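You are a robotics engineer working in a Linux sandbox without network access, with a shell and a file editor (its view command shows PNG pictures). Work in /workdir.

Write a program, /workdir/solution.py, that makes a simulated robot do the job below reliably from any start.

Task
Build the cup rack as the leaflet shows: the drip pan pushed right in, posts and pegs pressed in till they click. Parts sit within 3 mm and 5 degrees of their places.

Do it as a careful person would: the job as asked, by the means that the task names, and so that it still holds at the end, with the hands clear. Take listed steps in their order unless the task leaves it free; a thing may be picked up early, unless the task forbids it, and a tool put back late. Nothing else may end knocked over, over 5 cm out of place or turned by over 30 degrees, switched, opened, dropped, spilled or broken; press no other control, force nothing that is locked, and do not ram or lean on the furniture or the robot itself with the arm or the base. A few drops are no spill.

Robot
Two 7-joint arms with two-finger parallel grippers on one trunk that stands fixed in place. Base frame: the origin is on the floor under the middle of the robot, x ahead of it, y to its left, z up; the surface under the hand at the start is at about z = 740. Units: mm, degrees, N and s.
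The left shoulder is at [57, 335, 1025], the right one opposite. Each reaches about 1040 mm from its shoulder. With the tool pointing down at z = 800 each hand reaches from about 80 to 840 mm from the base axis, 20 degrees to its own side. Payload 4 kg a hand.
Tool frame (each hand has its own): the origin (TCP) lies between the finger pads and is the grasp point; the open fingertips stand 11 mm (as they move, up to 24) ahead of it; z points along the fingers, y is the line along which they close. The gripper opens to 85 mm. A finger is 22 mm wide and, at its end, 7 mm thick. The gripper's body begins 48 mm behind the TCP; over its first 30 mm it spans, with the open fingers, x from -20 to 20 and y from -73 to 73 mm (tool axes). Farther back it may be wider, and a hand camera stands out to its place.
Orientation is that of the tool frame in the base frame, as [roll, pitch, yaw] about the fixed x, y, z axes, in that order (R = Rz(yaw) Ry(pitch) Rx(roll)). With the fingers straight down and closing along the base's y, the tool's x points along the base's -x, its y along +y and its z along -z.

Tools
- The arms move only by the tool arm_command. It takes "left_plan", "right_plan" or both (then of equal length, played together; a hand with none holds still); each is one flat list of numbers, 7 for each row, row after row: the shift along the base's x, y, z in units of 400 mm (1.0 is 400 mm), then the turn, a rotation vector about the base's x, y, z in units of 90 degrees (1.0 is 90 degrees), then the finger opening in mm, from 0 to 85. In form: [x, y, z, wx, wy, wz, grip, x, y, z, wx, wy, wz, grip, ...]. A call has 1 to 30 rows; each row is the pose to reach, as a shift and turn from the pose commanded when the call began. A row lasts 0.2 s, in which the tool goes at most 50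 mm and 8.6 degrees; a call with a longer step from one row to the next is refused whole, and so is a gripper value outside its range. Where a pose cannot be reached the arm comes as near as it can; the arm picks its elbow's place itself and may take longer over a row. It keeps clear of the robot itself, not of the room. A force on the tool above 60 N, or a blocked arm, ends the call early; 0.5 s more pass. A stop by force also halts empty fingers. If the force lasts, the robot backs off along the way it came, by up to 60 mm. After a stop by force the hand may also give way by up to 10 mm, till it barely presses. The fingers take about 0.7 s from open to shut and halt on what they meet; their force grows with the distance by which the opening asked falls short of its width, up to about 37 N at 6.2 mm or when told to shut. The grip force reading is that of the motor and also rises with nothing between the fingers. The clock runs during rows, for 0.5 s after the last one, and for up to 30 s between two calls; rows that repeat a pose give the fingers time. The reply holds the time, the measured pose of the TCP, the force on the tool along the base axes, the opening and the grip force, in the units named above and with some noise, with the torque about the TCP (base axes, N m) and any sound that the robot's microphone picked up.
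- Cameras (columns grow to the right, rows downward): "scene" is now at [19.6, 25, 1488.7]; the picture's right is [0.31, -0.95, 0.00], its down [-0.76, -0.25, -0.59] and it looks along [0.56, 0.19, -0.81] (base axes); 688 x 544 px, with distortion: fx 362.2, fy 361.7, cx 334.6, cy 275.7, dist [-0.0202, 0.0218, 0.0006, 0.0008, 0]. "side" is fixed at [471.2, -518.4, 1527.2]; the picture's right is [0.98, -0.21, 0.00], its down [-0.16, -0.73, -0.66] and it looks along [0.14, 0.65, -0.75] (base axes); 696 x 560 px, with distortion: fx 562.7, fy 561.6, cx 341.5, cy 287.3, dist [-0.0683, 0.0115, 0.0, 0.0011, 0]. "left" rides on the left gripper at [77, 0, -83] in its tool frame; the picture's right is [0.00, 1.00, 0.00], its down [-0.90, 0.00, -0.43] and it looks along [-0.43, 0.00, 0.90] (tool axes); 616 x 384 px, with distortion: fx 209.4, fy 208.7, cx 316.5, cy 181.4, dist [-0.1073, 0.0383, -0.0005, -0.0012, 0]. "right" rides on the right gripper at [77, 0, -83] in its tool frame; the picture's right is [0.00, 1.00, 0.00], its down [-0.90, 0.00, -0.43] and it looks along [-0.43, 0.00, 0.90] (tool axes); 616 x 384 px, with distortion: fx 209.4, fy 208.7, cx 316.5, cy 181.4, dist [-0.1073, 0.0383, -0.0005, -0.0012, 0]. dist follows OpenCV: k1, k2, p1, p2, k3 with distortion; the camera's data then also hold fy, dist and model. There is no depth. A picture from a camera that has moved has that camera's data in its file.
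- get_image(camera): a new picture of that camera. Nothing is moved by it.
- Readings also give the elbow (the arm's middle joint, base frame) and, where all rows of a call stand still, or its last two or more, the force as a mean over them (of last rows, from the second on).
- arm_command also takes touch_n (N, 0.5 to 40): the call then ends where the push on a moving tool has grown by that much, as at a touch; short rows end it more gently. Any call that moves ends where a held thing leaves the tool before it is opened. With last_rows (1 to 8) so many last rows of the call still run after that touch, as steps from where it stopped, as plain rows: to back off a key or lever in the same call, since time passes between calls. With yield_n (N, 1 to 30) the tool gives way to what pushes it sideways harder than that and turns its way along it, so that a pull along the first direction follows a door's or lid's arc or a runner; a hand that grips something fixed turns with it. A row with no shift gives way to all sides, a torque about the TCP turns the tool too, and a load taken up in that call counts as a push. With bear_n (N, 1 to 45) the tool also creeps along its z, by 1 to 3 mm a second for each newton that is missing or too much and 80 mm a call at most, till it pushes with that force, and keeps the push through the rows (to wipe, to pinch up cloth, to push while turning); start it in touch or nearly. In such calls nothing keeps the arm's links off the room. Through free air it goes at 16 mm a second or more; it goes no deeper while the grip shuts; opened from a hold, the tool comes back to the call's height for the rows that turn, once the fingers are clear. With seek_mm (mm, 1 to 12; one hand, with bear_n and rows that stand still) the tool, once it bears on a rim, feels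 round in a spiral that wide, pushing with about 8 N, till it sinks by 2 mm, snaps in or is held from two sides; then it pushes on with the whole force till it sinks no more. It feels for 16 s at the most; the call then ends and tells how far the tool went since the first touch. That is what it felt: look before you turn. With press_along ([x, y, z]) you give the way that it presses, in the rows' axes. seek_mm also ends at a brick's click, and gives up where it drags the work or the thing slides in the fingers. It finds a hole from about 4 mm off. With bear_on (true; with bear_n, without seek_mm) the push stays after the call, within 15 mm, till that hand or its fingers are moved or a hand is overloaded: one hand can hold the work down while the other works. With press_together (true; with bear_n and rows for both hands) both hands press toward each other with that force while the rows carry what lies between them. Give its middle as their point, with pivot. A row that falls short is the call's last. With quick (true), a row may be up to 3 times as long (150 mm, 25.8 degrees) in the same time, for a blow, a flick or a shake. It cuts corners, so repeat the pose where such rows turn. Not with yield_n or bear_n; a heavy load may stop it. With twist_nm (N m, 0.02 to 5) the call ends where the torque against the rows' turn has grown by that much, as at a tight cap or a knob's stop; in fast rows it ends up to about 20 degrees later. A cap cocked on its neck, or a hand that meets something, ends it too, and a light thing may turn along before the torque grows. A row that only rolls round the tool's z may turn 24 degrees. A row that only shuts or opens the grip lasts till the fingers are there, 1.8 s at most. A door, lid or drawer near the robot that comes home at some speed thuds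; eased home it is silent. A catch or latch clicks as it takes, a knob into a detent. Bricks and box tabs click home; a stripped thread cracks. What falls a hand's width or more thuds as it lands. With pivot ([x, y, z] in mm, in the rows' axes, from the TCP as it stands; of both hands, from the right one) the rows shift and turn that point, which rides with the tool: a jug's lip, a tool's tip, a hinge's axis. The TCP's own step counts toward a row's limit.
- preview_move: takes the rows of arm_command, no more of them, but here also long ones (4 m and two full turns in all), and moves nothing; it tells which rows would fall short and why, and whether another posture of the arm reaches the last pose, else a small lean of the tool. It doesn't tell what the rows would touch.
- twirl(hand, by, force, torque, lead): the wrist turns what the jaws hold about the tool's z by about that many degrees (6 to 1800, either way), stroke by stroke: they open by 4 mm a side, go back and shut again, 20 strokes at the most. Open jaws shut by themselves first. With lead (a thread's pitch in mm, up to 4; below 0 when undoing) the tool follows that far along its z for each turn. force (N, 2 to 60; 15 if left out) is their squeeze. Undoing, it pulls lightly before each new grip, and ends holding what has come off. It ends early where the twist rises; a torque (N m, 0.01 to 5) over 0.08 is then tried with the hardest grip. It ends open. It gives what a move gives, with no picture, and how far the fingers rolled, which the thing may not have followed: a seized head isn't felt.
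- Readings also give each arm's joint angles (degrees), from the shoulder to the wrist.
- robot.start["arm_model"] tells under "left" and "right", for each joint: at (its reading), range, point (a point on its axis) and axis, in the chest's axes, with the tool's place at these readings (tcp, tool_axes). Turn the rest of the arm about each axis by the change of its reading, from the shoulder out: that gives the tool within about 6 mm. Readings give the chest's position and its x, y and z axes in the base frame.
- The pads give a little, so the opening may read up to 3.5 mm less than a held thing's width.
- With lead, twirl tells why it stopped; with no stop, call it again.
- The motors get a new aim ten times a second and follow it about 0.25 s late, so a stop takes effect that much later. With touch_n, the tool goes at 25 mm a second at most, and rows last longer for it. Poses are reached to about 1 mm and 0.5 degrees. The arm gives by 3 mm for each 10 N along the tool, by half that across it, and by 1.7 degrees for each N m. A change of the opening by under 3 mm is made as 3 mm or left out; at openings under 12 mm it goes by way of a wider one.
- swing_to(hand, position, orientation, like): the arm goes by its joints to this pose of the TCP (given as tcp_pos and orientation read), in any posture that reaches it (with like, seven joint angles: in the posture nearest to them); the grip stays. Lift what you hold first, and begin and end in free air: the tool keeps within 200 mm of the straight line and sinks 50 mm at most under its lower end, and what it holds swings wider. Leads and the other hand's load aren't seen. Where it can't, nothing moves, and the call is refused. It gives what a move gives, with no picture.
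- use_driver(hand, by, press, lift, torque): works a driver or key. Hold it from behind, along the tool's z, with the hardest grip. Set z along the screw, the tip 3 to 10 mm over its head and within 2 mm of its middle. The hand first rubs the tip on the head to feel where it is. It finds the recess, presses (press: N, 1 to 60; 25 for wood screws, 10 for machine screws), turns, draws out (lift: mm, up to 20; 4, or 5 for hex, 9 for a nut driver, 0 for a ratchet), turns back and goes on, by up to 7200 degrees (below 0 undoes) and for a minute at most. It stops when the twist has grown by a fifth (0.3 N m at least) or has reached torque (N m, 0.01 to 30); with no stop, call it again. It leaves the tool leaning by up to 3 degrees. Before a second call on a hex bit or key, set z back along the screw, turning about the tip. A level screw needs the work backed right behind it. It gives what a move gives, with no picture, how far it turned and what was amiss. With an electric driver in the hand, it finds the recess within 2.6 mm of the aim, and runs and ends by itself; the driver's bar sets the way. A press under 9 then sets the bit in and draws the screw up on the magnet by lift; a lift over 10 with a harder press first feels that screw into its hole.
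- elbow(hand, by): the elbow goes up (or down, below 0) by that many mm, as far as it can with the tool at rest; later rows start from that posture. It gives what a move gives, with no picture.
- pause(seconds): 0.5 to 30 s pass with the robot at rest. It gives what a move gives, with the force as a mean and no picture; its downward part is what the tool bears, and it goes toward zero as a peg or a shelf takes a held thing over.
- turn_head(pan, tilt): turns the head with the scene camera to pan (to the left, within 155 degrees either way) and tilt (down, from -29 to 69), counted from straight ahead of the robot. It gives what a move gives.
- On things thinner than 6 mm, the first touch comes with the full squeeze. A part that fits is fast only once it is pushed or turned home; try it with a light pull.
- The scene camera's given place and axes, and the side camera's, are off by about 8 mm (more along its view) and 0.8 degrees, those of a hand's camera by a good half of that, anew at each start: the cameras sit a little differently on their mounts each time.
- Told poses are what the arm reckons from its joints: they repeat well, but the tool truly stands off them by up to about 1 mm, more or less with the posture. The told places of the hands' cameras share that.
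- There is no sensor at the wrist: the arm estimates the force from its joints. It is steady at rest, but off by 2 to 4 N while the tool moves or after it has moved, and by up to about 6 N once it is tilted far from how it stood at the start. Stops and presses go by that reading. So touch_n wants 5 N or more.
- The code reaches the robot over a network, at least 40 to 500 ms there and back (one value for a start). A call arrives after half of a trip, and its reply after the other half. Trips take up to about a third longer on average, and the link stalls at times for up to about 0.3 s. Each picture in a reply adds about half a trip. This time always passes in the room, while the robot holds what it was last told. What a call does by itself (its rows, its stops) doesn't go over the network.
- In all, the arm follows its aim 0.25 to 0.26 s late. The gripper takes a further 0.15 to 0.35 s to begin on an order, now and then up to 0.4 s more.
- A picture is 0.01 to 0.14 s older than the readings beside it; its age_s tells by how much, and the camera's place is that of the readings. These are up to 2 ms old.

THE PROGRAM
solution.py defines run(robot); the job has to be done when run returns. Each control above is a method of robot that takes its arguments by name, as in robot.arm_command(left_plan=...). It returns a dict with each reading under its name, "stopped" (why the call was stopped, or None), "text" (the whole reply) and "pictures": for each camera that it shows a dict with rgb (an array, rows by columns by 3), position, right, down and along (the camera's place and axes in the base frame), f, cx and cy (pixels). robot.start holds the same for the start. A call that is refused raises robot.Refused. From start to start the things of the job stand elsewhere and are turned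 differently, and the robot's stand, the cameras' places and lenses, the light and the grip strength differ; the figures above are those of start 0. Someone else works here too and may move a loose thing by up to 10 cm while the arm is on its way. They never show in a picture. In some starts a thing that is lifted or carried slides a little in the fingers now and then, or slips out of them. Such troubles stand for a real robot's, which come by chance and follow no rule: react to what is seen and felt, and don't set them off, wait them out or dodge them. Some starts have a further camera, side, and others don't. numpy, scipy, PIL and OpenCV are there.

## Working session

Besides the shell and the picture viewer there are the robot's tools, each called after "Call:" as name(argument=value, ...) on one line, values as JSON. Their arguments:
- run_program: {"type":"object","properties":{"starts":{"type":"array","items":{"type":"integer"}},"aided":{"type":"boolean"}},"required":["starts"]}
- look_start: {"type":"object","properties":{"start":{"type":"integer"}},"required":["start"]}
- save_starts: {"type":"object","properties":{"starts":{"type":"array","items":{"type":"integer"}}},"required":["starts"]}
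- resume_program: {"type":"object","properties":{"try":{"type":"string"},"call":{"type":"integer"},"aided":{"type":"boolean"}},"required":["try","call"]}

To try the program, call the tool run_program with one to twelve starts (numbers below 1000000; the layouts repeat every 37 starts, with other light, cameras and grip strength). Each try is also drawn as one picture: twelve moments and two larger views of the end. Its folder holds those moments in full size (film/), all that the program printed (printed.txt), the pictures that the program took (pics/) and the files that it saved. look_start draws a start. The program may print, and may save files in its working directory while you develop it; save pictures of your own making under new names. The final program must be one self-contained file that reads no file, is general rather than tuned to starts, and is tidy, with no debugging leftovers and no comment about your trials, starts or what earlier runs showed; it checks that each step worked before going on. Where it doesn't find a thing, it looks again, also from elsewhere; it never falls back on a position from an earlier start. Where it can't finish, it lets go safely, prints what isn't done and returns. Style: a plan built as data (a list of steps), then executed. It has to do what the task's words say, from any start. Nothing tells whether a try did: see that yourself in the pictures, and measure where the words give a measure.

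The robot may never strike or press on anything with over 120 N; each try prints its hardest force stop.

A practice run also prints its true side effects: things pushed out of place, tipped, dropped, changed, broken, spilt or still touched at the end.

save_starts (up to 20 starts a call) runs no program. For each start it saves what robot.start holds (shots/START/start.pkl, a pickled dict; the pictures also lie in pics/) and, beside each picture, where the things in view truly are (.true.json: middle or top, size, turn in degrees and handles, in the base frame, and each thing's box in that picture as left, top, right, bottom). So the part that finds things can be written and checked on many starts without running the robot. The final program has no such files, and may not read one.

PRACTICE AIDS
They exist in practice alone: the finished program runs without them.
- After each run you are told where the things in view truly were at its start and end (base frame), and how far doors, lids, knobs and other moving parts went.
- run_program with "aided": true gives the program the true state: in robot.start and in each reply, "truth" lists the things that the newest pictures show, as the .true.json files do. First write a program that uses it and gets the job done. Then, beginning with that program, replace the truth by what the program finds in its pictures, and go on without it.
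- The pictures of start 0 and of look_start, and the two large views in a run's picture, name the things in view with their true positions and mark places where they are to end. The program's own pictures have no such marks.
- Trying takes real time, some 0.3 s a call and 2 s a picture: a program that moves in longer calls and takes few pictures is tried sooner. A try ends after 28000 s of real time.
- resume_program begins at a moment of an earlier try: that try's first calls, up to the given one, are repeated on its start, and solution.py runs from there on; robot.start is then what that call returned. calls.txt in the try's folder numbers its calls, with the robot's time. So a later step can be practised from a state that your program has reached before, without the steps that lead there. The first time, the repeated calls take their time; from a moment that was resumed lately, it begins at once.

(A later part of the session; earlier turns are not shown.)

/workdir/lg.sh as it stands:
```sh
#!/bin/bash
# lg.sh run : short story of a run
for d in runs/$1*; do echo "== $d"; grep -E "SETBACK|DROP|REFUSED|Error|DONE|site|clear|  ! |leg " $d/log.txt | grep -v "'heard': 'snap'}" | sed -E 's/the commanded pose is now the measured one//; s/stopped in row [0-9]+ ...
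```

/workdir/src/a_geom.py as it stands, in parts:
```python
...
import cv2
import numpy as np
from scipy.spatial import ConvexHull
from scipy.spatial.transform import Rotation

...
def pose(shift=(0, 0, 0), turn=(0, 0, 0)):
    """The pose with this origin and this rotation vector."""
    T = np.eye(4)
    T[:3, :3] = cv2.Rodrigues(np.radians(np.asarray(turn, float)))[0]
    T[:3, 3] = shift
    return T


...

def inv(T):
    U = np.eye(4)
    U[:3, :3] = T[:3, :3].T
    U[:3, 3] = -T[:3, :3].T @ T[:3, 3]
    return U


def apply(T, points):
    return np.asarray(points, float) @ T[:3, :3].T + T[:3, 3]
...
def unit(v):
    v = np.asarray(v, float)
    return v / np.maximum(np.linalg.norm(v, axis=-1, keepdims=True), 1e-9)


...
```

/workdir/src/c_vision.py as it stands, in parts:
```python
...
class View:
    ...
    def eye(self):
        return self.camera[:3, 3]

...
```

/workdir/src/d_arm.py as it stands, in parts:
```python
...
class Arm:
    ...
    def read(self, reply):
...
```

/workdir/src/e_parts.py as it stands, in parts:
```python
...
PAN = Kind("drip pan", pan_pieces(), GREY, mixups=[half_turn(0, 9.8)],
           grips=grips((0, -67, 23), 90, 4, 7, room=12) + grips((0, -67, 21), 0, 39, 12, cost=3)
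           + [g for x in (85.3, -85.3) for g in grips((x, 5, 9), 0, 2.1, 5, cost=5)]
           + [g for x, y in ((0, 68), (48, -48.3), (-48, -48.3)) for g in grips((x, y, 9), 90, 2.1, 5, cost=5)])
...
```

```bash
cd /workdir && cat src/g_bench.py src/h_routes.py
```

```text
# ----------------------------------------------------------------------------
# What stands where
# ----------------------------------------------------------------------------

KIT = [(TIER, 1), (BASE, 1), (COMB, 1), (PAN, 1), (HOLDER, 1), (BAR, 2), (POST_BLOCK, 1), (DIVIDER, 1), (PEG, 3)]
SURE, LIKELY = 0.62, 0.48       # shares of a model's edges that must be found


class Thing:
    """A part, or a block that holds parts. It moves with its host, if it has one."""

    def __init__(self, kind, T, host=None):
        self.kind, self.pose, self.host = kind, T, host
        self.step = None                            # the step of the plan that it fills
        self.way_out = np.array([0, 0, 36.0])       # the shift that frees it, in its own frame if it has a host
        self.failures = collections.Counter()       # added costs of the holds that have failed on it

    @property
    def root(self):
        return self.host.root if self.host else self


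def solids(things):
    return [(thing.kind.model, thing.pose) for thing in things]


def level_frame(T):
    return pose(T[:3, 3])


def cell_of(points):
    cells = ((points[..., :2] - GRID_CORNER) / CELL).round().astype(int)
    return tuple(np.moveaxis(np.clip(cells, 0, np.array(GRID_SIZE) - 1), -1, 0))


def fit_resting(kind, members, views, others=(), slack=0.03, mixups=True):
    """Fits things that rest on the table as one; the first is of this kind and may be mixed up."""
    T = members[0][1]
    fits = []
    for mixup in [np.eye(4)] + (list(kind.mixups) if mixups else []):
        swap = T @ mixup @ inv(T)
        frame = level_frame(swap @ T)
        if kind is PEG and mixup[2, 2] < 0:
            if T[2, 2] > 0.5:
                continue
            swap = turned(np.eye(4), (0, 0, 180), apply(T, kind.model.middle))
        fit = Fit([(m, swap @ U) for m, U in members], views, frame, [5, 5, slack, 0.01, 0.01, 5], (6, 4, 2, 2), others)
        fit.motion = frame @ at(*fit.change[:2], 0, fit.change[5]) @ inv(frame) @ swap
        fit.pose = fit.motion @ T
        fits.append(fit)
    return max(fits, key=lambda fit: fit.score)


def leaning_sheets(heights, top):
    """Corrects a height map for large sheets, which hide all behind them but lean back to the wall."""
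    sheet = cv2.morphologyEx(((heights > 0) & top).astype(np.uint8), cv2.MORPH_CLOSE, np.ones((3, 3)))
    sheet = cv2.morphologyEx(sheet, cv2.MORPH_OPEN, np.ones((33, 61)), borderValue=0)
    sheet = cv2.dilate(sheet, np.ones((5, 5))) > 0
    return np.where(sheet, np.minimum(heights, 2.2 * CELL * np.cumsum(sheet, axis=0)), heights).astype(np.float32)


class Bench:
    """The table with the things on it."""

    def __init__(self):
        self.things = []
        self.top = np.ones(GRID_SIZE, bool)
        self.clutter = np.zeros(GRID_SIZE, np.float32)      # heights of all that is not of the kit

    def all(self, kind):
        return [thing for thing in self.things if thing.kind is kind]

    def group(self, thing):
        """The thing's root, and everything that moves with it."""
        return self.riders(thing.root)

    def riders(self, thing):
        """The thing, and everything that sits in it."""
        return [thing] + [rider for t in self.things if t.host is thing for rider in self.riders(t)]

    def shift(self, thing, motion):
        for rider in self.riders(thing):
            rider.pose = motion @ rider.pose

    def near(self, point, skip=()):
        return solids(t for t in self.things if t not in skip and norm((t.pose[:3, 3] - point)[:2]) < 330)

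    @staticmethod
    def unpack(kind, T):
        """The things that belong together when one of this kind is found at T."""
        thing = Thing(kind, T)
        if kind is POST_BLOCK:
            return [thing] + [Thing(POST, T @ at(x, y, 4), thing) for x, y in POST_HOLES]
        if kind is DIVIDER and T[2, 2] > 0.9:
            thing.host = Thing(DIVIDER_BLOCK, T @ at(z=-4))
            return [thing, thing.host]
        return [thing]

    def find(self, kind, views, space, members=None, rough=False):
        """The best place for one more thing of this kind, or None."""
        allowed = self.top.copy()
        for thing in self.things:
            if thing.kind.colour is not None and thing.kind is not POST_BLOCK:
                allowed &= ~footprint(thing.kind.model, thing.pose)
        members = members or (lambda T: solids(self.unpack(kind, T)))

        def tried(T, mixups):
            seen = best_views(views, kind.model, T, 1 if rough else 4)
            return seen and fit_resting(kind, members(T), seen, self.near(T[:3, 3]), 6 if rough else 0.03, mixups)

        guesses = [guess for template in kind.templates for guess in template.search(space, allowed, 14)]
        best = None
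        for _, T in sorted(guesses, key=lambda guess: -guess[0]):
            fit = tried(T, False)
            if fit and fit.score > 0.4:
                fit = tried(fit.pose, True)
            if fit and (best is None or fit.score > best.score):
                best = fit
                if best.score > SURE:
                    break
        if best is None or best.score < LIKELY:
            return None
        return best.pose

    def take_stock(self, views, space, wanted=KIT, rough=False):
        """Looks for the kit's things that are not known yet."""
        for kind, count in wanted:
            while len(self.all(kind)) < count:
                T = self.find(kind, views, space, rough=rough)
                if T is None:
                    break
                self.things += self.unpack(kind, T)
                note("found", kind.name, T[:3, 3], yaw_of(T), T[2, :3])

    def refit(self, thing, views, play, others=()):
        """Fits a thing that sits in a host with some play (mm, degrees)."""
        centre = thing.pose @ pose(thing.kind.model.middle)
        spread = [play[0]] * 2 + [play[0] / 10] + [play[1]] * 3
        return Fit(solids([thing]), views, centre, spread, (4, 3, 2, 2), self.near(centre[:3, 3], [thing]) + list(others))

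    def update(self, views):
        """Checks that the known things are still there, and looks for all others."""
        space = colour_space(views, 36)
        self.top = table_top(space)
        for root in [thing for thing in self.things if not thing.host]:
            group = self.group(root)
            seen = best_views(views, root.kind.model, root.pose, 4)
            fit = seen and fit_resting(root.kind, solids(group), seen, self.near(root.pose[:3, 3], group), mixups=False)
            note("check", root.kind.name, fit and fit.score, fit and fit.change)
            if fit and fit.score > LIKELY:
                self.shift(root, fit.motion)
                continue
            self.things = [thing for thing in self.things if thing not in group]
            if len(group) > 1 and root.kind.colour is not None:
                T = self.find(root.kind, views, space, lambda T: [(m, T @ inv(root.pose) @ U) for m, U in solids(group)])
                self.things += group
                if T is not None:
                    self.shift(root, T @ inv(root.pose))
        for thing in [thing for thing in self.things if thing.host and not thing.step]:
            fit = self.refit(thing, best_views(views, thing.kind.model, thing.pose, 4), (0.5, 0.5))
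            note("check rider", thing.kind.name, fit.score, fit.change)
            if fit.score < 0.4:
                self.things.remove(thing)
        self.take_stock(views, space)
        self.map_clutter(space)

    def map_clutter(self, space):
        """Whatever hides the wood from all sides and is not of the kit is taken to be in the way."""
        blocked = (space[WOOD] < 0.12) | (space.sum(axis=0) < 0.3)
        heights = np.cumprod(blocked | np.roll(blocked, -1, axis=0), axis=0).sum(axis=0) * LAYER
        heights = cv2.morphologyEx(heights.astype(np.float32), cv2.MORPH_OPEN, np.ones((2, 2)))
        for thing in self.things:
            heights[footprint(thing.kind.model, thing.pose, 10)] = 0
        heights[np.cumsum(self.top, axis=0) == 0] = 0       # nothing stands before the table or beside it
        heights[(np.cumsum(self.top, axis=0) <= 4) | (np.cumsum(self.top[:, ::-1], axis=1)[:, ::-1] <= 4)
                & (heights < 60)] = 0
        self.clutter = leaning_sheets(heights, self.top)

    def heights(self, skip=()):
        heights = self.clutter.copy()
        for thing in self.things:
            if thing not in skip:
                for piece in thing.kind.model.pieces:
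                    under = footprint(piece, thing.pose)
                    heights[under] = np.maximum(heights[under], apply(thing.pose, piece.corners)[:, 2].max() - TABLE)
        return heights

    def cloud(self, skip=()):
        """Points on everything that the hand must keep clear of."""
        rim = self.clutter - cv2.erode(self.clutter, np.ones((3, 3)))
        points = [apply(t.pose, t.kind.model.skin) for t in self.things if t not in skip]
        for drop in np.arange(0, 280, 14):
            cells = np.argwhere(rim > drop) if drop else 2 * np.argwhere(self.clutter[::2, ::2] > 0)
            points.append(np.c_[GRID_CORNER + CELL * cells, TABLE + self.clutter[tuple(cells.T)] - drop])
        return np.vstack(points)

# ----------------------------------------------------------------------------
# Choosing a hand, a grip and a way for each part, and a site for the rack
# ----------------------------------------------------------------------------

HOVER = 60.0            # how far above a grip the hand stops to look
NO_WAY = 1000.0         # the cost of what cannot be done
RELAY = 30.0            # the cost of setting a part down to take it anew
CLEARING = 22.0         # the cost of moving a small part out of the rack's way


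def lean_of(tool):
    return np.degrees(np.arccos(np.clip(-tool[..., 2, 2], -1, 1)))


def reach_costs(arm, tools):
    """How awkward it is for the arm to stand at each of the tool poses, and above it."""
    costs = np.full(len(tools), NO_WAY)
    wrists = tools[:, :3, 3] - arm.hand_length * tools[:, :3, 2]
    maybe = np.linalg.norm(wrists - arm.pivots[1], axis=1) < arm.length
    if maybe.any():
        ease = arm.postures(np.vstack([tools[maybe], shifted(tools[maybe], (0, 0, HOVER))]))[1]
        ease, lean = ease.reshape(2, -1).min(axis=0), lean_of(tools[maybe])
        costs[maybe] = np.where(ease < 0, NO_WAY, np.maximum(0, 22 - ease) ** 2 / 25 + (lean / 22) ** 2.7)
    return costs


def room_cost(tool, opening, cloud):
    """How tight it is for the hand at this pose."""
    hand = hand_model(opening)
    if apply(tool, hand.corners)[:, 2].min() < TABLE + 0.5:
        return NO_WAY
    points = apply(inv(tool), cloud)
    by_tips = points[:, 2] > -20
    room = min(2 * hand.clearance(points[by_tips]), hand.clearance(points[~by_tips]))
    return NO_WAY if room < 5 else max(0, 18 - room) ** 2 / 4


def hold_costs(arms, grips, poses, cloud):
    """The cost of holding a part at each pose: rows by pose, columns by arm and grip."""
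    tools = np.array([T @ grip.pose for T in poses for grip in grips])
    costs = np.array([reach_costs(arm, tools) for arm in arms]).reshape(len(arms), len(poses), len(grips))
    for i, T in enumerate(poses):
        near = cloud[np.linalg.norm(cloud[:, :2] - T[:2, 3], axis=1) < 380]
        for k in np.flatnonzero(costs[:, i].min(axis=0) < NO_WAY):
            costs[:, i, k] += grips[k].cost + room_cost(T @ grips[k].pose, grips[k].opening, near)
    return np.hstack(costs)


def room_map(bench, skip):
    """For each cell, how far it is from any thing, and how far from the table's edges."""
    return [cv2.distanceTransform(np.pad(free, 1).astype(np.uint8), cv2.DIST_L2, 5)[1:-1, 1:-1] * CELL
            for free in (bench.heights(skip) == 0, bench.top)]


def plan_points(model, T=np.eye(4)):
    """Points all over the ground plan of a model."""
    points = apply(T, model.skin) * [1, 1, 0]
    return points[np.unique((points / 10).round(), axis=0, return_index=True)[1]]


def least(field, points, places):
    """The lowest value of a map under a set of points, for each of many poses of the set."""
    return field[cell_of(points @ places[:, :3, :3].transpose(0, 2, 1) + places[:, None, :3, 3])].min(axis=1)


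def places_on_table(step, yaw_step):
    return np.array([at(x, y, TABLE, yaw) for yaw in range(0, 360, yaw_step)
                     for x in range(260, 720, step) for y in range(-260, 560, step)])


def rest_places(bench, thing, site=None):
    """Free places within easy reach where a part can be set down, turned every way; if given, off the rack's site."""
    free, inside = room_map(bench, [thing])
    if site is not None:
        free[footprint(BASE.model, site, 80) | footprint(HOLDER.model, site @ HOLDER_SEAT, 80)
             | footprint(PAN.model, site @ pose(PAN_WAY) @ PAN_SEAT, 35)] = 0
    places, chosen = places_on_table(30, 30), []
    for rest in thing.kind.relay_rests:
        points = plan_points(thing.kind.model, rest)
        room = np.minimum(least(free, points, places), least(inside, points, places) - 15)
        worth = np.minimum(room, 70) - np.linalg.norm(places[:, :2, 3] - [430, 0], axis=1) / 8
        for same_yaw in np.split(np.arange(len(places)), 12):
            picked = []
            for k in same_yaw[np.argsort(-worth[same_yaw])]:
                if room[k] > 14 and len(picked) < 3 and all(gap(places[k], P)[0] > 110 for P in picked):
                    picked.append(places[k])
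            chosen += [P @ rest for P in picked]
    return chosen


def lift_needed(arm, poses, heights, margin):
    """How much higher than each pose the hand, with its load, must be to keep a margin from everything."""
    body = [(hand_model(max(arm.opening, arm.grip)), np.eye(4))] + arm.carried(np.eye(4))
    points = np.vstack([apply(T, model.skin[::2]) for model, T in body])
    points = points[(poses[:, 2, :3] @ points.T + poses[:, 2, 3:]).min(axis=0) < TABLE + heights.max() + margin]
    points = points @ poses[:, :3, :3].transpose(0, 2, 1) + poses[:, None, :3, 3]
    grown = cv2.dilate(heights, np.ones((2 * round(0.7 * margin / CELL) + 1,) * 2))
    return (TABLE + margin + grown[cell_of(points)] - points[..., 2]).max(axis=1, initial=0)


def plan_path(arm, goal, heights):
    """Poses that lead to goal over everything in between, within the arm's reach and no higher than need be."""
    best = NO_WAY * 100, None
    for margin, bulge in ((m, b) for m in (25, 12) for b in (0, -70, -150, 70)):
        poses = arm.sweep(goal, bulge)
        gone = np.cumsum([0] + [max(4, gap(A, B)[0]) for A, B in zip(poses, poses[1:])])
        to_go = gone[-1] - gone
        lifts = np.where(np.minimum(gone, to_go) < 40, *(lift_needed(arm, poses, heights, m) for m in (10, margin)))
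        lifts = np.maximum(lifts, goal[2, 3] - poses[:, 2, 3] - np.maximum(0, to_go - 130))
        lifts = (lifts - np.maximum(0, np.abs(gone[:, None] - gone) - 16)).max(axis=1)
        poses[:, 2, 3] += lifts
        strain = max(0, 4 - arm.postures(poses[::2])[1].min())
        cost = 30 * strain + np.trapezoid(lifts, gone) / 200 + gone[-1] / 20 + abs(bulge) / 10 + 5 * (25 - margin)
        if cost < best[0]:
            best = cost, [arm.tool, *poses, goal]
        if strain == 0 and lifts.max() < 30 or best[0] < 100 and bulge > 0:
            break
    note("   path", best[0], max(T[2, 3] for T in best[1]))
    return best[1]


Leg = collections.namedtuple("Leg", "cost thing arm grip goal place")


def plan_leg(bench, arms, thing, goals, relay=True, skip=()):
    """The first leg of the easiest way to bring a part to one of the goals.

    A goal is a list of poses that the part passes through. The leg ends at a goal (its number),
    or at a place where the part is set down to be taken by another grip or hand.
    """
    grips, cloud = thing.kind.grips, bench.cloud([thing, *skip])
    take = hold_costs(arms, grips, [thing.pose], cloud)[0] + [thing.failures[arm, g] for arm in arms for g in grips]
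    finish = hold_costs(arms, grips, [T for goal in goals for T in goal], cloud)
    finish = finish.reshape(len(goals), -1, len(take)).max(axis=1) + [0 if g.firm else 3 * RELAY for g in grips * 2]
    onward, places = finish, []
    if relay and (take + finish).min() > RELAY:
        places = rest_places(bench, thing)
    if places:
        rest = hold_costs(arms, grips, places, cloud)
        for _ in range(2):
            onward = np.vstack([finish, rest + RELAY + (rest + onward.min(axis=0)).min(axis=1, keepdims=True)])
    end, hold = np.unravel_index((take + onward).argmin(), onward.shape)
    arm, grip = arms[hold // len(grips)], grips[hold % len(grips)]
    if end < len(goals):
        return Leg((take + onward).min(), thing, arm, grip, end, None)
    return Leg((take + onward).min(), thing, arm, grip, None, places[end - len(goals)])


def small_parts(bench):
    return [thing for thing in bench.things if thing.kind in (PEG, BAR) and not thing.host]


def crowding(points, sites):
    """The cost of a small part at these points, for a rack at each site: by the rack, or in the pan's lane."""
    points = ((points - sites[:, None, :3, 3]) @ sites[:, :3, :3])[..., :2]
    rack, lane = (np.linalg.norm(np.maximum(0, np.abs(points - middle) - half), axis=2).min(axis=1)
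                  for middle, half in (((13, 0), (133, 70)), ((0, -145), (87, 70))))
    return np.maximum(0, 85 - rack) ** 2 / 40 + np.maximum(0, 32 - lane) ** 2 / 10


def rack_sites(bench, arms, count=6):
    """The best places for the base as (cost, pose): free, with room for the pan, and within reach."""
    base = bench.all(BASE)[0]
    places = np.vstack([places_on_table(20, 10), base.pose[None]])
    free, inside = room_map(bench, bench.group(base) + small_parts(bench))
    body = np.vstack([plan_points(BASE.model), plan_points(HOLDER.model, HOLDER_SEAT)])
    lane = plan_points(PAN.model, pose(PAN_WAY) @ PAN_SEAT)
    tab = (pose(PAN_WAY) @ PAN_SEAT @ at(y=-67))[None, :3, 3]

    def reach(arm, points):
        distance = np.linalg.norm(points @ places[:, :2, :3].transpose(0, 2, 1) + places[:, None, :2, 3]
                                  - arm.pivots[1, :2], axis=2)
        return (np.maximum(0, np.maximum(distance - 660, 320 - distance)).max(axis=1) / 20) ** 2

    edge = least(inside, body[::3], places)
    cost = np.where(edge < 25, NO_WAY, np.maximum(0, 100 - edge) ** 2 / 300)
    cost += np.maximum(0, 30 - least(inside, lane[::5], places)) / 3
    for points, wanted in ((body, 32), (lane, 24)):
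        room = least(free, points, places)
        cost += np.where(room < 10, NO_WAY, np.maximum(0, wanted - room) ** 2 / 15)
    for thing in small_parts(bench):
        cost += np.minimum(CLEARING, crowding(apply(thing.pose, thing.kind.model.corners[::4]), places))
    cost += np.maximum(0, 260 - (places @ np.r_[tab[0], 1])[:, 0]) ** 2 / 200
    corners = np.c_[CORNERS, [0] * 4]
    for kind, points in ((PAN, tab), (HOLDER, HOLDER_SEAT[None, :3, 3]), (POST, corners), (TIER, np.zeros((1, 3)))):
        for thing in bench.all(kind)[:1]:
            nearest = min(arms, key=lambda arm: norm(thing.pose[:2, 3] - arm.pivots[1, :2]))
            cost += reach(nearest, points)
    cost[:-1] += 10
    best = []
    for k in np.argsort(cost)[:400]:
        if cost[k] < NO_WAY and len(best) < count and all(np.dot(gap(places[k], P), (1, 2)) > 50 for _, P in best):
            best.append((cost[k], places[k]))
    return best
```

```bash
cd /workdir && cat src/i_work.py src/j_plan.py x_dev.py
```

```text
# ----------------------------------------------------------------------------
# Looking, fetching and fitting
# ----------------------------------------------------------------------------

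# Where the left hand looks down from (x, y, yaw); the right one mirrors it.
SURVEY = [(380, 230, 0), (620, 280, 0), (660, 250, 90), (600, 540, 90), (690, 300, 180), (600, 560, 270),
          (580, 220, 270)]
SURVEY_HEIGHT = 1010.0
PARKED = (440, 620, 1040)


class Setback(Exception):
    """Something did not go as it should; the step may be tried again."""


class Worker:
    def __init__(self, robot):
        self.robot = robot
        self.arms = [Arm(robot, name) for name in ("left", "right")]
        self.bench = Bench()
        self.origin = None      # pose and host of the part in hand, before it was taken

    # Looking

    def survey(self):
        """Both hands look the table over, and everything on it is found anew."""
        views = []
        for arm in self.arms:
            if arm.tool[2, 3] < SURVEY_HEIGHT - 20:
                x, y, yaw = SURVEY[0]
                self.travel(arm, at(x, arm.side * y, SURVEY_HEIGHT, yaw) @ DOWN)
        for x, y, yaw in SURVEY:
            paths = {}
            for arm in self.arms:
                arm.grip = FULL_OPENING
                paths[arm] = rows_along(arm.sweep(at(x, arm.side * y, SURVEY_HEIGHT, arm.side * yaw) @ DOWN))
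            follow(paths)
            views += [arm.look() for arm in self.arms]
        if not self.bench.things:
            self.calibrate(views)
        self.bench.update(views)
        return views

    def calibrate(self, views):
        for arm in self.arms:
            arm.wood = wood_chroma([view for view in views if view.arm is arm])
        rough, space = Bench(), colour_space(views, 12)
        rough.top = table_top(space)
        rough.take_stock(views, space, KIT[:5], rough=True)
        if rough.things:
            calibrate(views, solids(rough.things))

    def in_sight(self, arm, thing, tool):
        """How much of a thing's edges the hand's camera would see from this pose."""
        view, others = arm.preview(tool), self.bench.near(thing.pose[:3, 3], [thing, arm.load]) + arm.carried(tool)
        points = apply(thing.pose, view.edge_points(thing.kind.model, thing.pose, others)[0])
        return np.minimum(1, 200 / np.linalg.norm(points - view.eye, axis=1)).sum()

    def vantage(self, arm, thing, tool):
        """A free pose near this one from which the hand's camera sees the thing well."""
        poses = np.array([shifted(tool, (r * np.cos(a), r * np.sin(a), 25 + r / 3))
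                          for r, ways in ((0, 1), (80, 6), (160, 8)) for a in np.linspace(0, 2 * np.pi, ways, False)])
        poses[1:, 2, 3] += lift_needed(arm, poses[1:], self.bench.heights([arm.load]), 25)
        worth = np.array([self.in_sight(arm, thing, T) for T in poses]) * (reach_costs(arm, poses) < NO_WAY)
        note("vantage", worth[0], worth.max())
        return poses[0] if worth[0] >= min(150, 0.6 * worth.max()) else poses[worth.argmax()]

    def locate(self, thing, view):
        """Corrects the place of a thing's group on the table from a new picture."""
        group = self.bench.group(thing)
        members = solids([thing] + [t for t in group if t is not thing])
        others = self.bench.near(thing.pose[:3, 3], group + [view.arm.load]) + view.arm.carried(view.tool)
        fit = fit_resting(thing.kind, members, [view], others, mixups=False)
        note("locate", thing.kind.name, fit.score, fit.change)
        if fit.score < 0.4:
            raise Setback(f"the {thing.kind.name} is not where it was")
        before = thing.pose
        self.bench.shift(thing.root, fit.motion)
        if thing.host:
            fit = self.bench.refit(thing, [view], (0.3, 0.3), view.arm.carried(view.tool))
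            note("  own", fit.score, fit.change)
            self.bench.shift(thing, fit.motion)
        return gap(before, thing.pose)[0]

    def check_load(self, arm, view):
        """Measures how the part sits in the fingers."""
        thing = arm.load
        fit, slid = (Fit(arm.carried(view.tool), [view], view.tool, spread)
                     for spread in ([0.1, 0.1, 0.02, 0.1, 1, 0.1], [3, 0.3, 3, 0.5, 3, 0.5]))
        note("hold", thing.kind.name, fit.score, fit.change, slid.score, slid.change, arm.opening)
        if slid.score > fit.score + 0.1:
            fit = slid
        if fit.score < 0.35:
            raise Setback(f"the {thing.kind.name} is not in the fingers as it should be")
        arm.hold = inv(view.tool) @ fit.pose
        self.bench.shift(thing, fit.pose @ inv(thing.pose))

    # Moving

    def travel(self, arm, goal):
        """Goes to goal over everything that stands in between."""
        heights = self.bench.heights([arm.load])
        for attempt in range(3):
            arm.raise_elbow()
            if attempt == 2:
                arm.swing(shifted(arm.tool, (0, 0, 50)))
            arm.follow(rows_along(plan_path(arm, goal, heights)))
            note("travel", arm.name, goal[:3, 3], gap(arm.tool, goal), arm.joints)
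            self.expect_load(arm)
            if max(gap(arm.tool, goal)) < 4:
                return
            if arm.reply["stopped"]:
                break
        raise Setback(f"the {arm.name} hand does not get to its place")

    def expect_load(self, arm):
        if arm.load and arm.slipped:
            note("DROP", arm.load.kind.name, (arm.tool @ arm.hold)[:3, 3], self.origin[0][:3, 3])
            raise Setback(f"the {arm.load.kind.name} has slipped out of the fingers")

    def make_way(self, arm=None):
        """Takes the other hand aside."""
        for other in self.arms:
            x, y, z = PARKED
            goal = at(x, other.side * y, z, other.side * 90) @ DOWN
            if other is not arm and gap(other.tool, goal)[0] > 20:
                self.travel(other, goal)

    def lower(self, arm, goal, touch=8):
        """Goes the last bit gently. Tells how far short of goal it touched."""
        way = goal[:3, 3] - arm.tool[:3, 3]
        nearly = shifted(goal, -unit(way) * min(6, norm(way) / 2))
        arm.follow(between(arm.tool, nearly, 5) + between(nearly, goal, 2), touch_n=touch)
        note("lower", goal[:3, 3] - arm.tool[:3, 3], arm.force)
        self.expect_load(arm)
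        return (goal - arm.tool)[:3, 3] @ unit(way)

    # Handling

    def pick(self, arm, thing, grip):
        arm.grip = grip.opening
        for _ in range(3):
            self.travel(arm, shifted(thing.pose @ grip.pose, (0, 0, HOVER)))
            if self.locate(thing, arm.look()) < 6:
                break
        goal = thing.pose @ grip.pose
        arm.move(shifted(goal, (0, 0, 35)))
        thing.failures[arm, grip] += 10
        if self.lower(arm, goal) > 3:
            raise Setback(f"something is in the way at the {thing.kind.name}")
        arm.set_grip(0)
        note("grip", arm.opening, arm.force, arm.reply[arm.name + "_finger_force"])
        way_out = thing.pose[:3, :3] @ thing.way_out if thing.host else (0, 0, 36)
        self.origin = thing.pose, thing.host
        arm.load, arm.hold, thing.host, arm.slipped = thing, inv(grip.pose), None, False
        arm.move(shifted(arm.tool, way_out), step=12)
        self.expect_load(arm)
        self.check_load(arm, arm.look())

    def let_go(self, arm, opening, place, host=None):
        thing, arm.load = arm.load, None
        self.bench.shift(thing, place @ inv(thing.pose))
        thing.host = host
        arm.set_grip(opening)
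        arm.move(shifted(arm.tool, (0, 0, HOVER)), step=15)

    def set_down(self, arm, grip, place):
        thing = arm.load
        self.travel(arm, shifted(place @ inv(arm.hold), (0, 0, 25)))
        self.check_load(arm, arm.look())
        self.lower(arm, shifted(place @ inv(arm.hold), (0, 0, -1)), 5)
        self.let_go(arm, grip.opening, place)
        self.locate(thing, arm.look())

    def fit_in(self, arm, grip, step, host, seat):
        thing, depth = arm.load, norm(step.way)

        def tool_at(out):
            """The tool's pose with the part this far out from the seat."""
            return host.pose @ pose(out * unit(step.way)) @ seat @ inv(arm.hold)

        self.travel(arm, self.vantage(arm, host, tool_at(depth)))
        view = arm.look()
        self.check_load(arm, view)
        self.locate(host, view)
        if gap(arm.tool, tool_at(depth))[0] > 40:
            self.travel(arm, shifted(tool_at(depth), (0, 0, 25)))
        arm.clicked = False
        for _ in range(3):
            self.lower(arm, tool_at(depth))
            view = arm.look()
            self.check_load(arm, view)
            if self.in_sight(arm, host, view.tool) > 100:
                self.locate(host, view)
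            arm.move(tool_at(depth))
            inward = -host.pose[:3, :3] @ unit(step.way)
            if self.lower(arm, tool_at(-step.beyond)) > 7 + step.beyond and not arm.clicked:
                arm.follow([arm.tool] * 3, bear_n=max(8, step.press), seek_mm=4, press_along=inward.tolist())
            if step.press:
                arm.follow([arm.tool] * 8, bear_n=step.press, press_along=inward.tolist())
            short = (tool_at(0) - arm.tool)[:3, 3] @ inward
            note("press", short, tool_at(0)[:3, 3] - arm.tool[:3, 3], arm.force, arm.clicked)
            if short < 4 and step.clicks and not arm.clicked:
                arm.follow([arm.tool] * 10, bear_n=42, press_along=inward.tolist())
                note("press harder", arm.force, arm.clicked)
            self.expect_load(arm)
            if arm.clicked or short < 3 and not step.clicks:
                break
            arm.move(shifted(arm.tool, -inward * (depth - short)), step=10)
        else:
            raise Setback(f"the {thing.kind.name} does not go in")
        self.let_go(arm, grip.opening, host.pose @ seat, host)
        thing.way_out, thing.step = seat[:3, :3].T @ step.way, step
        view = arm.look()
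        self.locate(host, view)
        fit = self.bench.refit(thing, [view], (1, 1))
        note("seated", fit.score, fit.change)
        if thing.kind is HOLDER:
            thing.pose = fit.pose

    def recover(self):
        """Empties the hands and takes them up."""
        for arm in self.arms:
            if arm.load:
                place, host = self.origin
                if not arm.slipped:
                    self.travel(arm, shifted(place @ inv(arm.hold), (0, 0, 36)))
                    self.lower(arm, place @ inv(arm.hold), 5)
                self.let_go(arm, min(FULL_OPENING, arm.opening + 16), place, host)

    # Steps

    def is_done(self, step):
        return any(thing.step is step for thing in self.bench.things)

    def plan(self, step):
        """The easiest next leg for a step, with the host and the seats that it may lead to."""
        things = [thing for thing in self.bench.all(step.kind) if not thing.step]
        if not things:
            raise Setback(f"no {step.kind.name} is to be seen")
        host = self.bench.all(step.host)[0]
        seats = [step.seat @ twin for twin in step.kind.twins]
        goals = [[host.pose @ pose(step.way) @ seat, host.pose @ seat] for seat in seats]
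        legs = [plan_leg(self.bench, self.arms, thing, goals, relay=False) for thing in things]
        if min(leg.cost for leg in legs) > RELAY:
            legs = [plan_leg(self.bench, self.arms, thing, goals) for thing in things]
        return min(legs, key=lambda leg: leg.cost), host, seats

    def bring(self, leg, place):
        self.make_way(leg.arm)
        self.pick(leg.arm, leg.thing, leg.grip)
        self.set_down(leg.arm, leg.grip, place)
        leg.thing.failures.clear()

    def place_base(self, step):
        """Clears a site for the rack and sets the base there."""
        if not self.bench.all(BASE):
            raise Setback("no base is to be seen")
        base, small = self.bench.all(BASE)[0], small_parts(self.bench)
        sites = [(cost + plan_leg(self.bench, self.arms, base, [[site]], False, small).cost, site)
                 for cost, site in rack_sites(self.bench, self.arms)]
        if not sites:
            raise Setback("there is no room for the rack")
        cost, site = min(sites, key=lambda entry: entry[0])
        note("site", cost, site[:2, 3], yaw_of(site))
        for thing in small:
            if crowding(apply(thing.pose, thing.kind.model.corners[::4]), site[None])[0] > CLEARING:
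                places = rest_places(self.bench, thing, site)
                leg = plan_leg(self.bench, self.arms, thing, [[place] for place in places], False)
                note("clear", thing.kind.name, leg.cost)
                if leg.cost < NO_WAY:
                    self.bring(leg, places[leg.goal])
        if gap(site, base.pose)[0] > 0.1:
            leg = plan_leg(self.bench, self.arms, base, [[site]], False)
            if leg.cost >= NO_WAY:
                raise Setback("there is no way to bring the base to a free site")
            self.bring(leg, site)
        base.step = step

    def do(self, step):
        if step.host is None:
            return self.place_base(step)
        for _ in range(4):
            leg, host, seats = self.plan(step)
            note("leg", step.kind.name, leg.cost, leg.arm.name, leg.grip.pose[:3, 3], lean_of(leg.thing.pose @ leg.grip.pose), leg.goal)
            if leg.cost >= NO_WAY:
                break
            if leg.place is None:
                self.make_way(leg.arm)
                self.pick(leg.arm, leg.thing, leg.grip)
                return self.fit_in(leg.arm, leg.grip, step, host, seats[leg.goal])
            self.bring(leg, leg.place)
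        raise Setback(f"there is no way to bring the {step.kind.name} to its place")

# ----------------------------------------------------------------------------
# The plan, in the leaflet's order
# ----------------------------------------------------------------------------

# seat: the part's pose in its host. way: from the seat to where it enters. beyond: how far past
# the seat the hand aims. press: with how many newtons it then bears. clicks: a click must be heard.
Step = collections.namedtuple("Step", "kind host seat way beyond press clicks", defaults=(None,) * 3 + (0, 0, False))

PLAN = [
    Step(BASE),
    Step(PAN, BASE, PAN_SEAT, PAN_WAY, beyond=3),
    Step(COMB, BASE, at(0, 0, 28), (0, 0, 33), beyond=0.5),
    Step(HOLDER, BASE, HOLDER_SEAT, (0, 0, 27), beyond=0.5),
    Step(DIVIDER, HOLDER, at(3.5, 0, 4), (0, 0, 82)),
    *[Step(POST, BASE, at(x, y, 36), (0, 0, 26), press=30, clicks=True) for x, y in CORNERS],
    Step(TIER, BASE, at(0, 0, 141), (0, 0, 45), press=10),
    *[Step(PEG, TIER, at(x, 0, 5.5), (0, 0, 20), press=25, clicks=True) for x in SOCKETS],
    *[Step(BAR, TIER, at(x, 0, 24), (0, 0, 21), press=20) for x in (108, -108)],
]
ROUNDS = 6


def run(robot):
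    worker = Worker(robot)
    for _ in range(ROUNDS):
        try:
            worker.recover()
            worker.survey()
            if all(map(worker.is_done, PLAN)):
                break
            for step in PLAN:
                if not worker.is_done(step):
                    worker.do(step)
        except (Setback, robot.Refused) as setback:
            note("SETBACK", setback)
    worker.recover()
    worker.make_way()
    for step in PLAN:
        if not worker.is_done(step):
            print(f"Not done: {step.kind.name}")

import time as _time
_T0 = _time.time()
_ROBOT = [None]
def _fmt(v):
    if isinstance(v, (float, np.floating)): return f"{v:.2f}"
    if isinstance(v, np.ndarray): return "[" + " ".join(f"{x:.1f}" for x in v.ravel()) + "]"
    if isinstance(v, tuple): return "(" + " ".join(_fmt(x) for x in v) + ")"
    return str(v)
class _Spy:
    def __init__(s, r): s._r = r; s.n = 0; s.t = 0; s.Refused = r.Refused; s.start = r.start
    def __getattr__(s, k):
        f = getattr(s._r, k)
        def g(**kw):
            try: rep = f(**kw)
            except s.Refused as e:
                s.n += 1; note("REFUSED", k, str(e)[:300]); raise
            s.n += 1; s.t = rep.get("time", s.t)
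            if "truth" in rep and k == "get_image": s.truth = rep["truth"]
            odd = {q: v for q, v in rep.items() if q not in s._r.start and q not in ("pictures", "text", "stopped", "taken", "truth") and not any(w in q for w in ("mean force", "joints allow", "stopped in", "stops so far"))}
            if rep.get("stopped") or odd: note("  !", str(rep.get("stopped")).replace("the force on the tool changed by as much as was asked; the commanded pose now lies on the row's line, as far along as the tool got", "touch")[:300], str(odd)[:500] if odd else "")
            return rep
        return g
def note(*a):
    r = _ROBOT[0]
    with open("log.txt", "a") as f: print(f"#{r.n} {r.t:.0f}s", *[_fmt(v) for v in a], file=f)
_run = run
def run(robot):
    _ROBOT[0] = robot = _Spy(robot)
    try: _run(robot)
    except Exception:
        import traceback; note(traceback.format_exc()); print(traceback.format_exc()[-600:])
    note("end", _time.time() - _T0)


import pickle as _pickle
_PICS = [0]
_look = Arm.look
def _look2(self):
    v = _look(self); v.number = _PICS[0]; _PICS[0] += 1
    return v
Arm.look = _look2
_NAMES = {id(k.model): n for n, k in list(globals().items()) if isinstance(k, Kind)}
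_fit = Fit.__init__
_FITS = [0]
def _fit2(self, members, views, frame, spread, reaches=(5, 3, 2, 2), others=(), **kw):
    _fit(self, members, views, frame, spread, reaches, others, **kw)
    if len(views) <= 2 and views and views[-1].number == _PICS[0] - 1 and _PICS[0] > 14:
        nm = lambda L: [(_NAMES.get(id(m)), T) for m, T in L]
        with open("fits.pkl", "ab") as f:
            _pickle.dump(dict(call=_ROBOT[0].n, members=nm(members), others=nm(others), frame=frame, spread=spread, reaches=reaches, motion=self.motion, score=self.score,
                              views=[(v.number, v.camera, v.tool, v.opening, nm(getattr(v, "load", []))) for v in views]), f)
Fit.__init__ = _fit2

_TRUE = {"cup rack base": BASE, "drip pan": PAN, "saucer comb": COMB, "chopstick holder": HOLDER, "divider": DIVIDER, "rack post": POST,
         "upper tier": TIER, "cup peg": PEG, "carrying bar": BAR}
def _truths(kind):
    tr = getattr(_ROBOT[0], "truth", None) or []
    tr = tr["things"] if isinstance(tr, dict) else tr
    return [t for t in tr if _TRUE.get(t["name"]) is kind and "centre" in t]
def _miss(thing):
    ts = _truths(thing.kind)
    if not ts: return ""
    m = thing.kind.model.middle * ([1, 0, 1] if thing.kind in (BASE, PAN) else 1)
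    c = apply(thing.pose, m); t = min(ts, key=lambda t: norm(c - t["centre"]))
    return f"true-est {_fmt(np.array(t['centre']) - c)} tilt {t['tilt']}/{np.degrees(np.arccos(np.clip(thing.pose[2,2],-1,1))):.1f}" + ("" if len(thing.kind.twins) > 2 else f" yaw {wrap(2*(t['yaw']-yaw_of(thing.pose)))/2:.1f}")
_cl = Worker.check_load
def _cl2(self, arm, view):
    try: _cl(self, arm, view)
    finally:
        m = _miss(arm.load)
        if m: note("     ", m)
Worker.check_load = _cl2
_do = Worker.do
def _do2(self, step):
    _do(self, step)
    me = [t for t in self.bench.things if t.step is step][0]
    if _truths(me.kind): note("   DONE", me.kind.name, _miss(me), "| host", me.host and _miss(me.host))
    else: note("   DONE", me.kind.name)
Worker.do = _do2
```

View /workdir/start0/pics/000_scene.png

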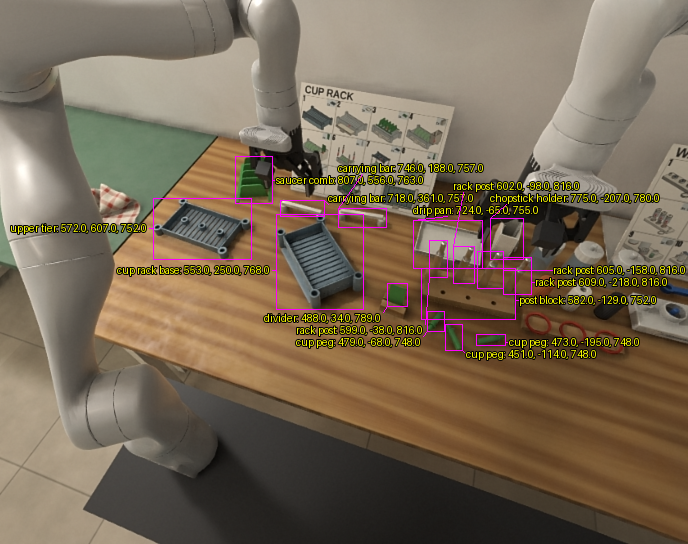

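```bash
cd /workdir && python3 - <<'E'
import re
p='src/a_geom.py'; s=open(p).read()
s=s.replace('''def inv(T):
    U = np.eye(4)
    U[:3, :3] = T[:3, :3].T
    U[:3, 3] = -T[:3, :3].T @ T[:3, 3]
    return U


''','')
s=s.replace("import numpy as np\n","import numpy as np\nfrom numpy.linalg import inv\n")
open(p,'w').write(s)
p='src/i_work.py'; s=open(p).read()
s=s.replace("return host.pose @ pose(out * unit(step.way)) @ seat @ inv(arm.hold)","return host.pose @ pose(out * unit(step.way) + (0, 0, 3.5 * (step.kind is PAN))) @ seat @ inv(arm.hold)")
s=s.replace("short < 3 and not step.clicks","short < 4.5 and not step.clicks")
open(p,'w').write(s)
E
sed -i 's/grep -v "'"'"'heard'"'"': '"'"'snap'"'"'}"/grep -v -E "'"'"'heard'"'"': '"'"'snap'"'"'}|out of reach.: .row 1"/' lg.sh; cat lg.sh | tail -1 | cut -c1-260; ./mk.sh x_dev.py; cat t12.py t13.py | head -90
```

```text
for d in runs/$1*; do echo "== $d"; grep -E "SETBACK|DROP|REFUSED|Error|DONE|site|clear|  ! |leg " $d/log.txt | grep -v -E "'heard': 'snap'}|out of reach.: .row 1" | sed -E 's/the commanded pose is now the measured one//; s/stopped in row [0-9]+ //; s/ +/ /g' 
1717 solution.py
from off import *
G=src('a_geom','b_hand','c_vision','d_arm','e_parts','f_search','g_bench','h_routes','i_work','j_plan'); 
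import off; off.__dict__.update(G); globals().update(G)
off.NAMES={'cup rack base':BASE,'upper tier':TIER,'drip pan':PAN,'chopstick holder':HOLDER,'saucer comb':COMB,'carrying bar':BAR}
off.KINDS={k.name:k for k in (BASE,PAN,COMB,HOLDER,DIVIDER,POST,TIER,PEG,BAR,POST_BLOCK,DIVIDER_BLOCK)}
G['note']=lambda *a:None
class W(Worker):
    def __init__(s,k): s.arms=arms_of(k); s.bench=bench_of(k); s.out=[]
    def make_way(s,a): pass
    def pick(s,arm,thing,grip): arm.load=thing; thing.host=None; s.out.append(f'{thing.kind.name.split()[-1][:4]}:{arm.name[0]}{lean_of(thing.pose@grip.pose):.0f}')
    def set_down(s,arm,grip,place): arm.load.pose=place; s.out[-1]+='>'
    def fit_in(s,arm,grip,step,host,seat): t=arm.load; t.pose=host.pose@seat; t.host=host; t.step=step; s.out[-1]+=f'/{lean_of(t.pose@grip.pose):.0f}({s.c:.0f})'
    def plan(s,step): r=Worker.plan(s,step); s.c=r[0].cost; return r
if __name__=='__main__':
  for k in map(int,sys.argv[1:]):
    w=W(k); t=time.time()
    for st in PLAN:
        try: w.do(st)
        except Setback as e: w.out.append('FAIL '+str(e)); break
    print(k,f'{time.time()-t:.0f}s',' '.join(w.out),flush=True)
from t12 import *
def dbg(k):
    w=W(k)
    for st in PLAN:
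        try: w.do(st)
        except Setback as e:
            print(k, e, w.bench.all(BASE)[0].pose[:2,3], round(yaw_of(w.bench.all(BASE)[0].pose)))
            b=w.bench
            for th in [t for t in b.all(st.kind) if not t.step]:
                cloud=b.cloud([th]); print(th.pose[:3,3].round(), round(yaw_of(th.pose)), [(round(float(lean_of(th.pose@g.pose))), min(round(float(reach_costs(a,(th.pose@g.pose)[None])[0])) for a in w.arms), round(room_cost(th.pose@g.pose,g.opening,cloud))) for g in th.kind.grips if lean_of(th.pose@g.pose)<40])
            im=cv2.applyColorMap((np.clip(b.heights()*1.0+30*(b.heights()>0),0,255)).astype(np.uint8),cv2.COLORMAP_JET)[::-1,::-1]
            cv2.imwrite(f'v/h{k}.png',cv2.resize(im[30:,60:300],None,fx=2,fy=2,interpolation=0))
            return
    print(k,'ok')
for k in map(int,sys.argv[1:]): dbg(k)
```

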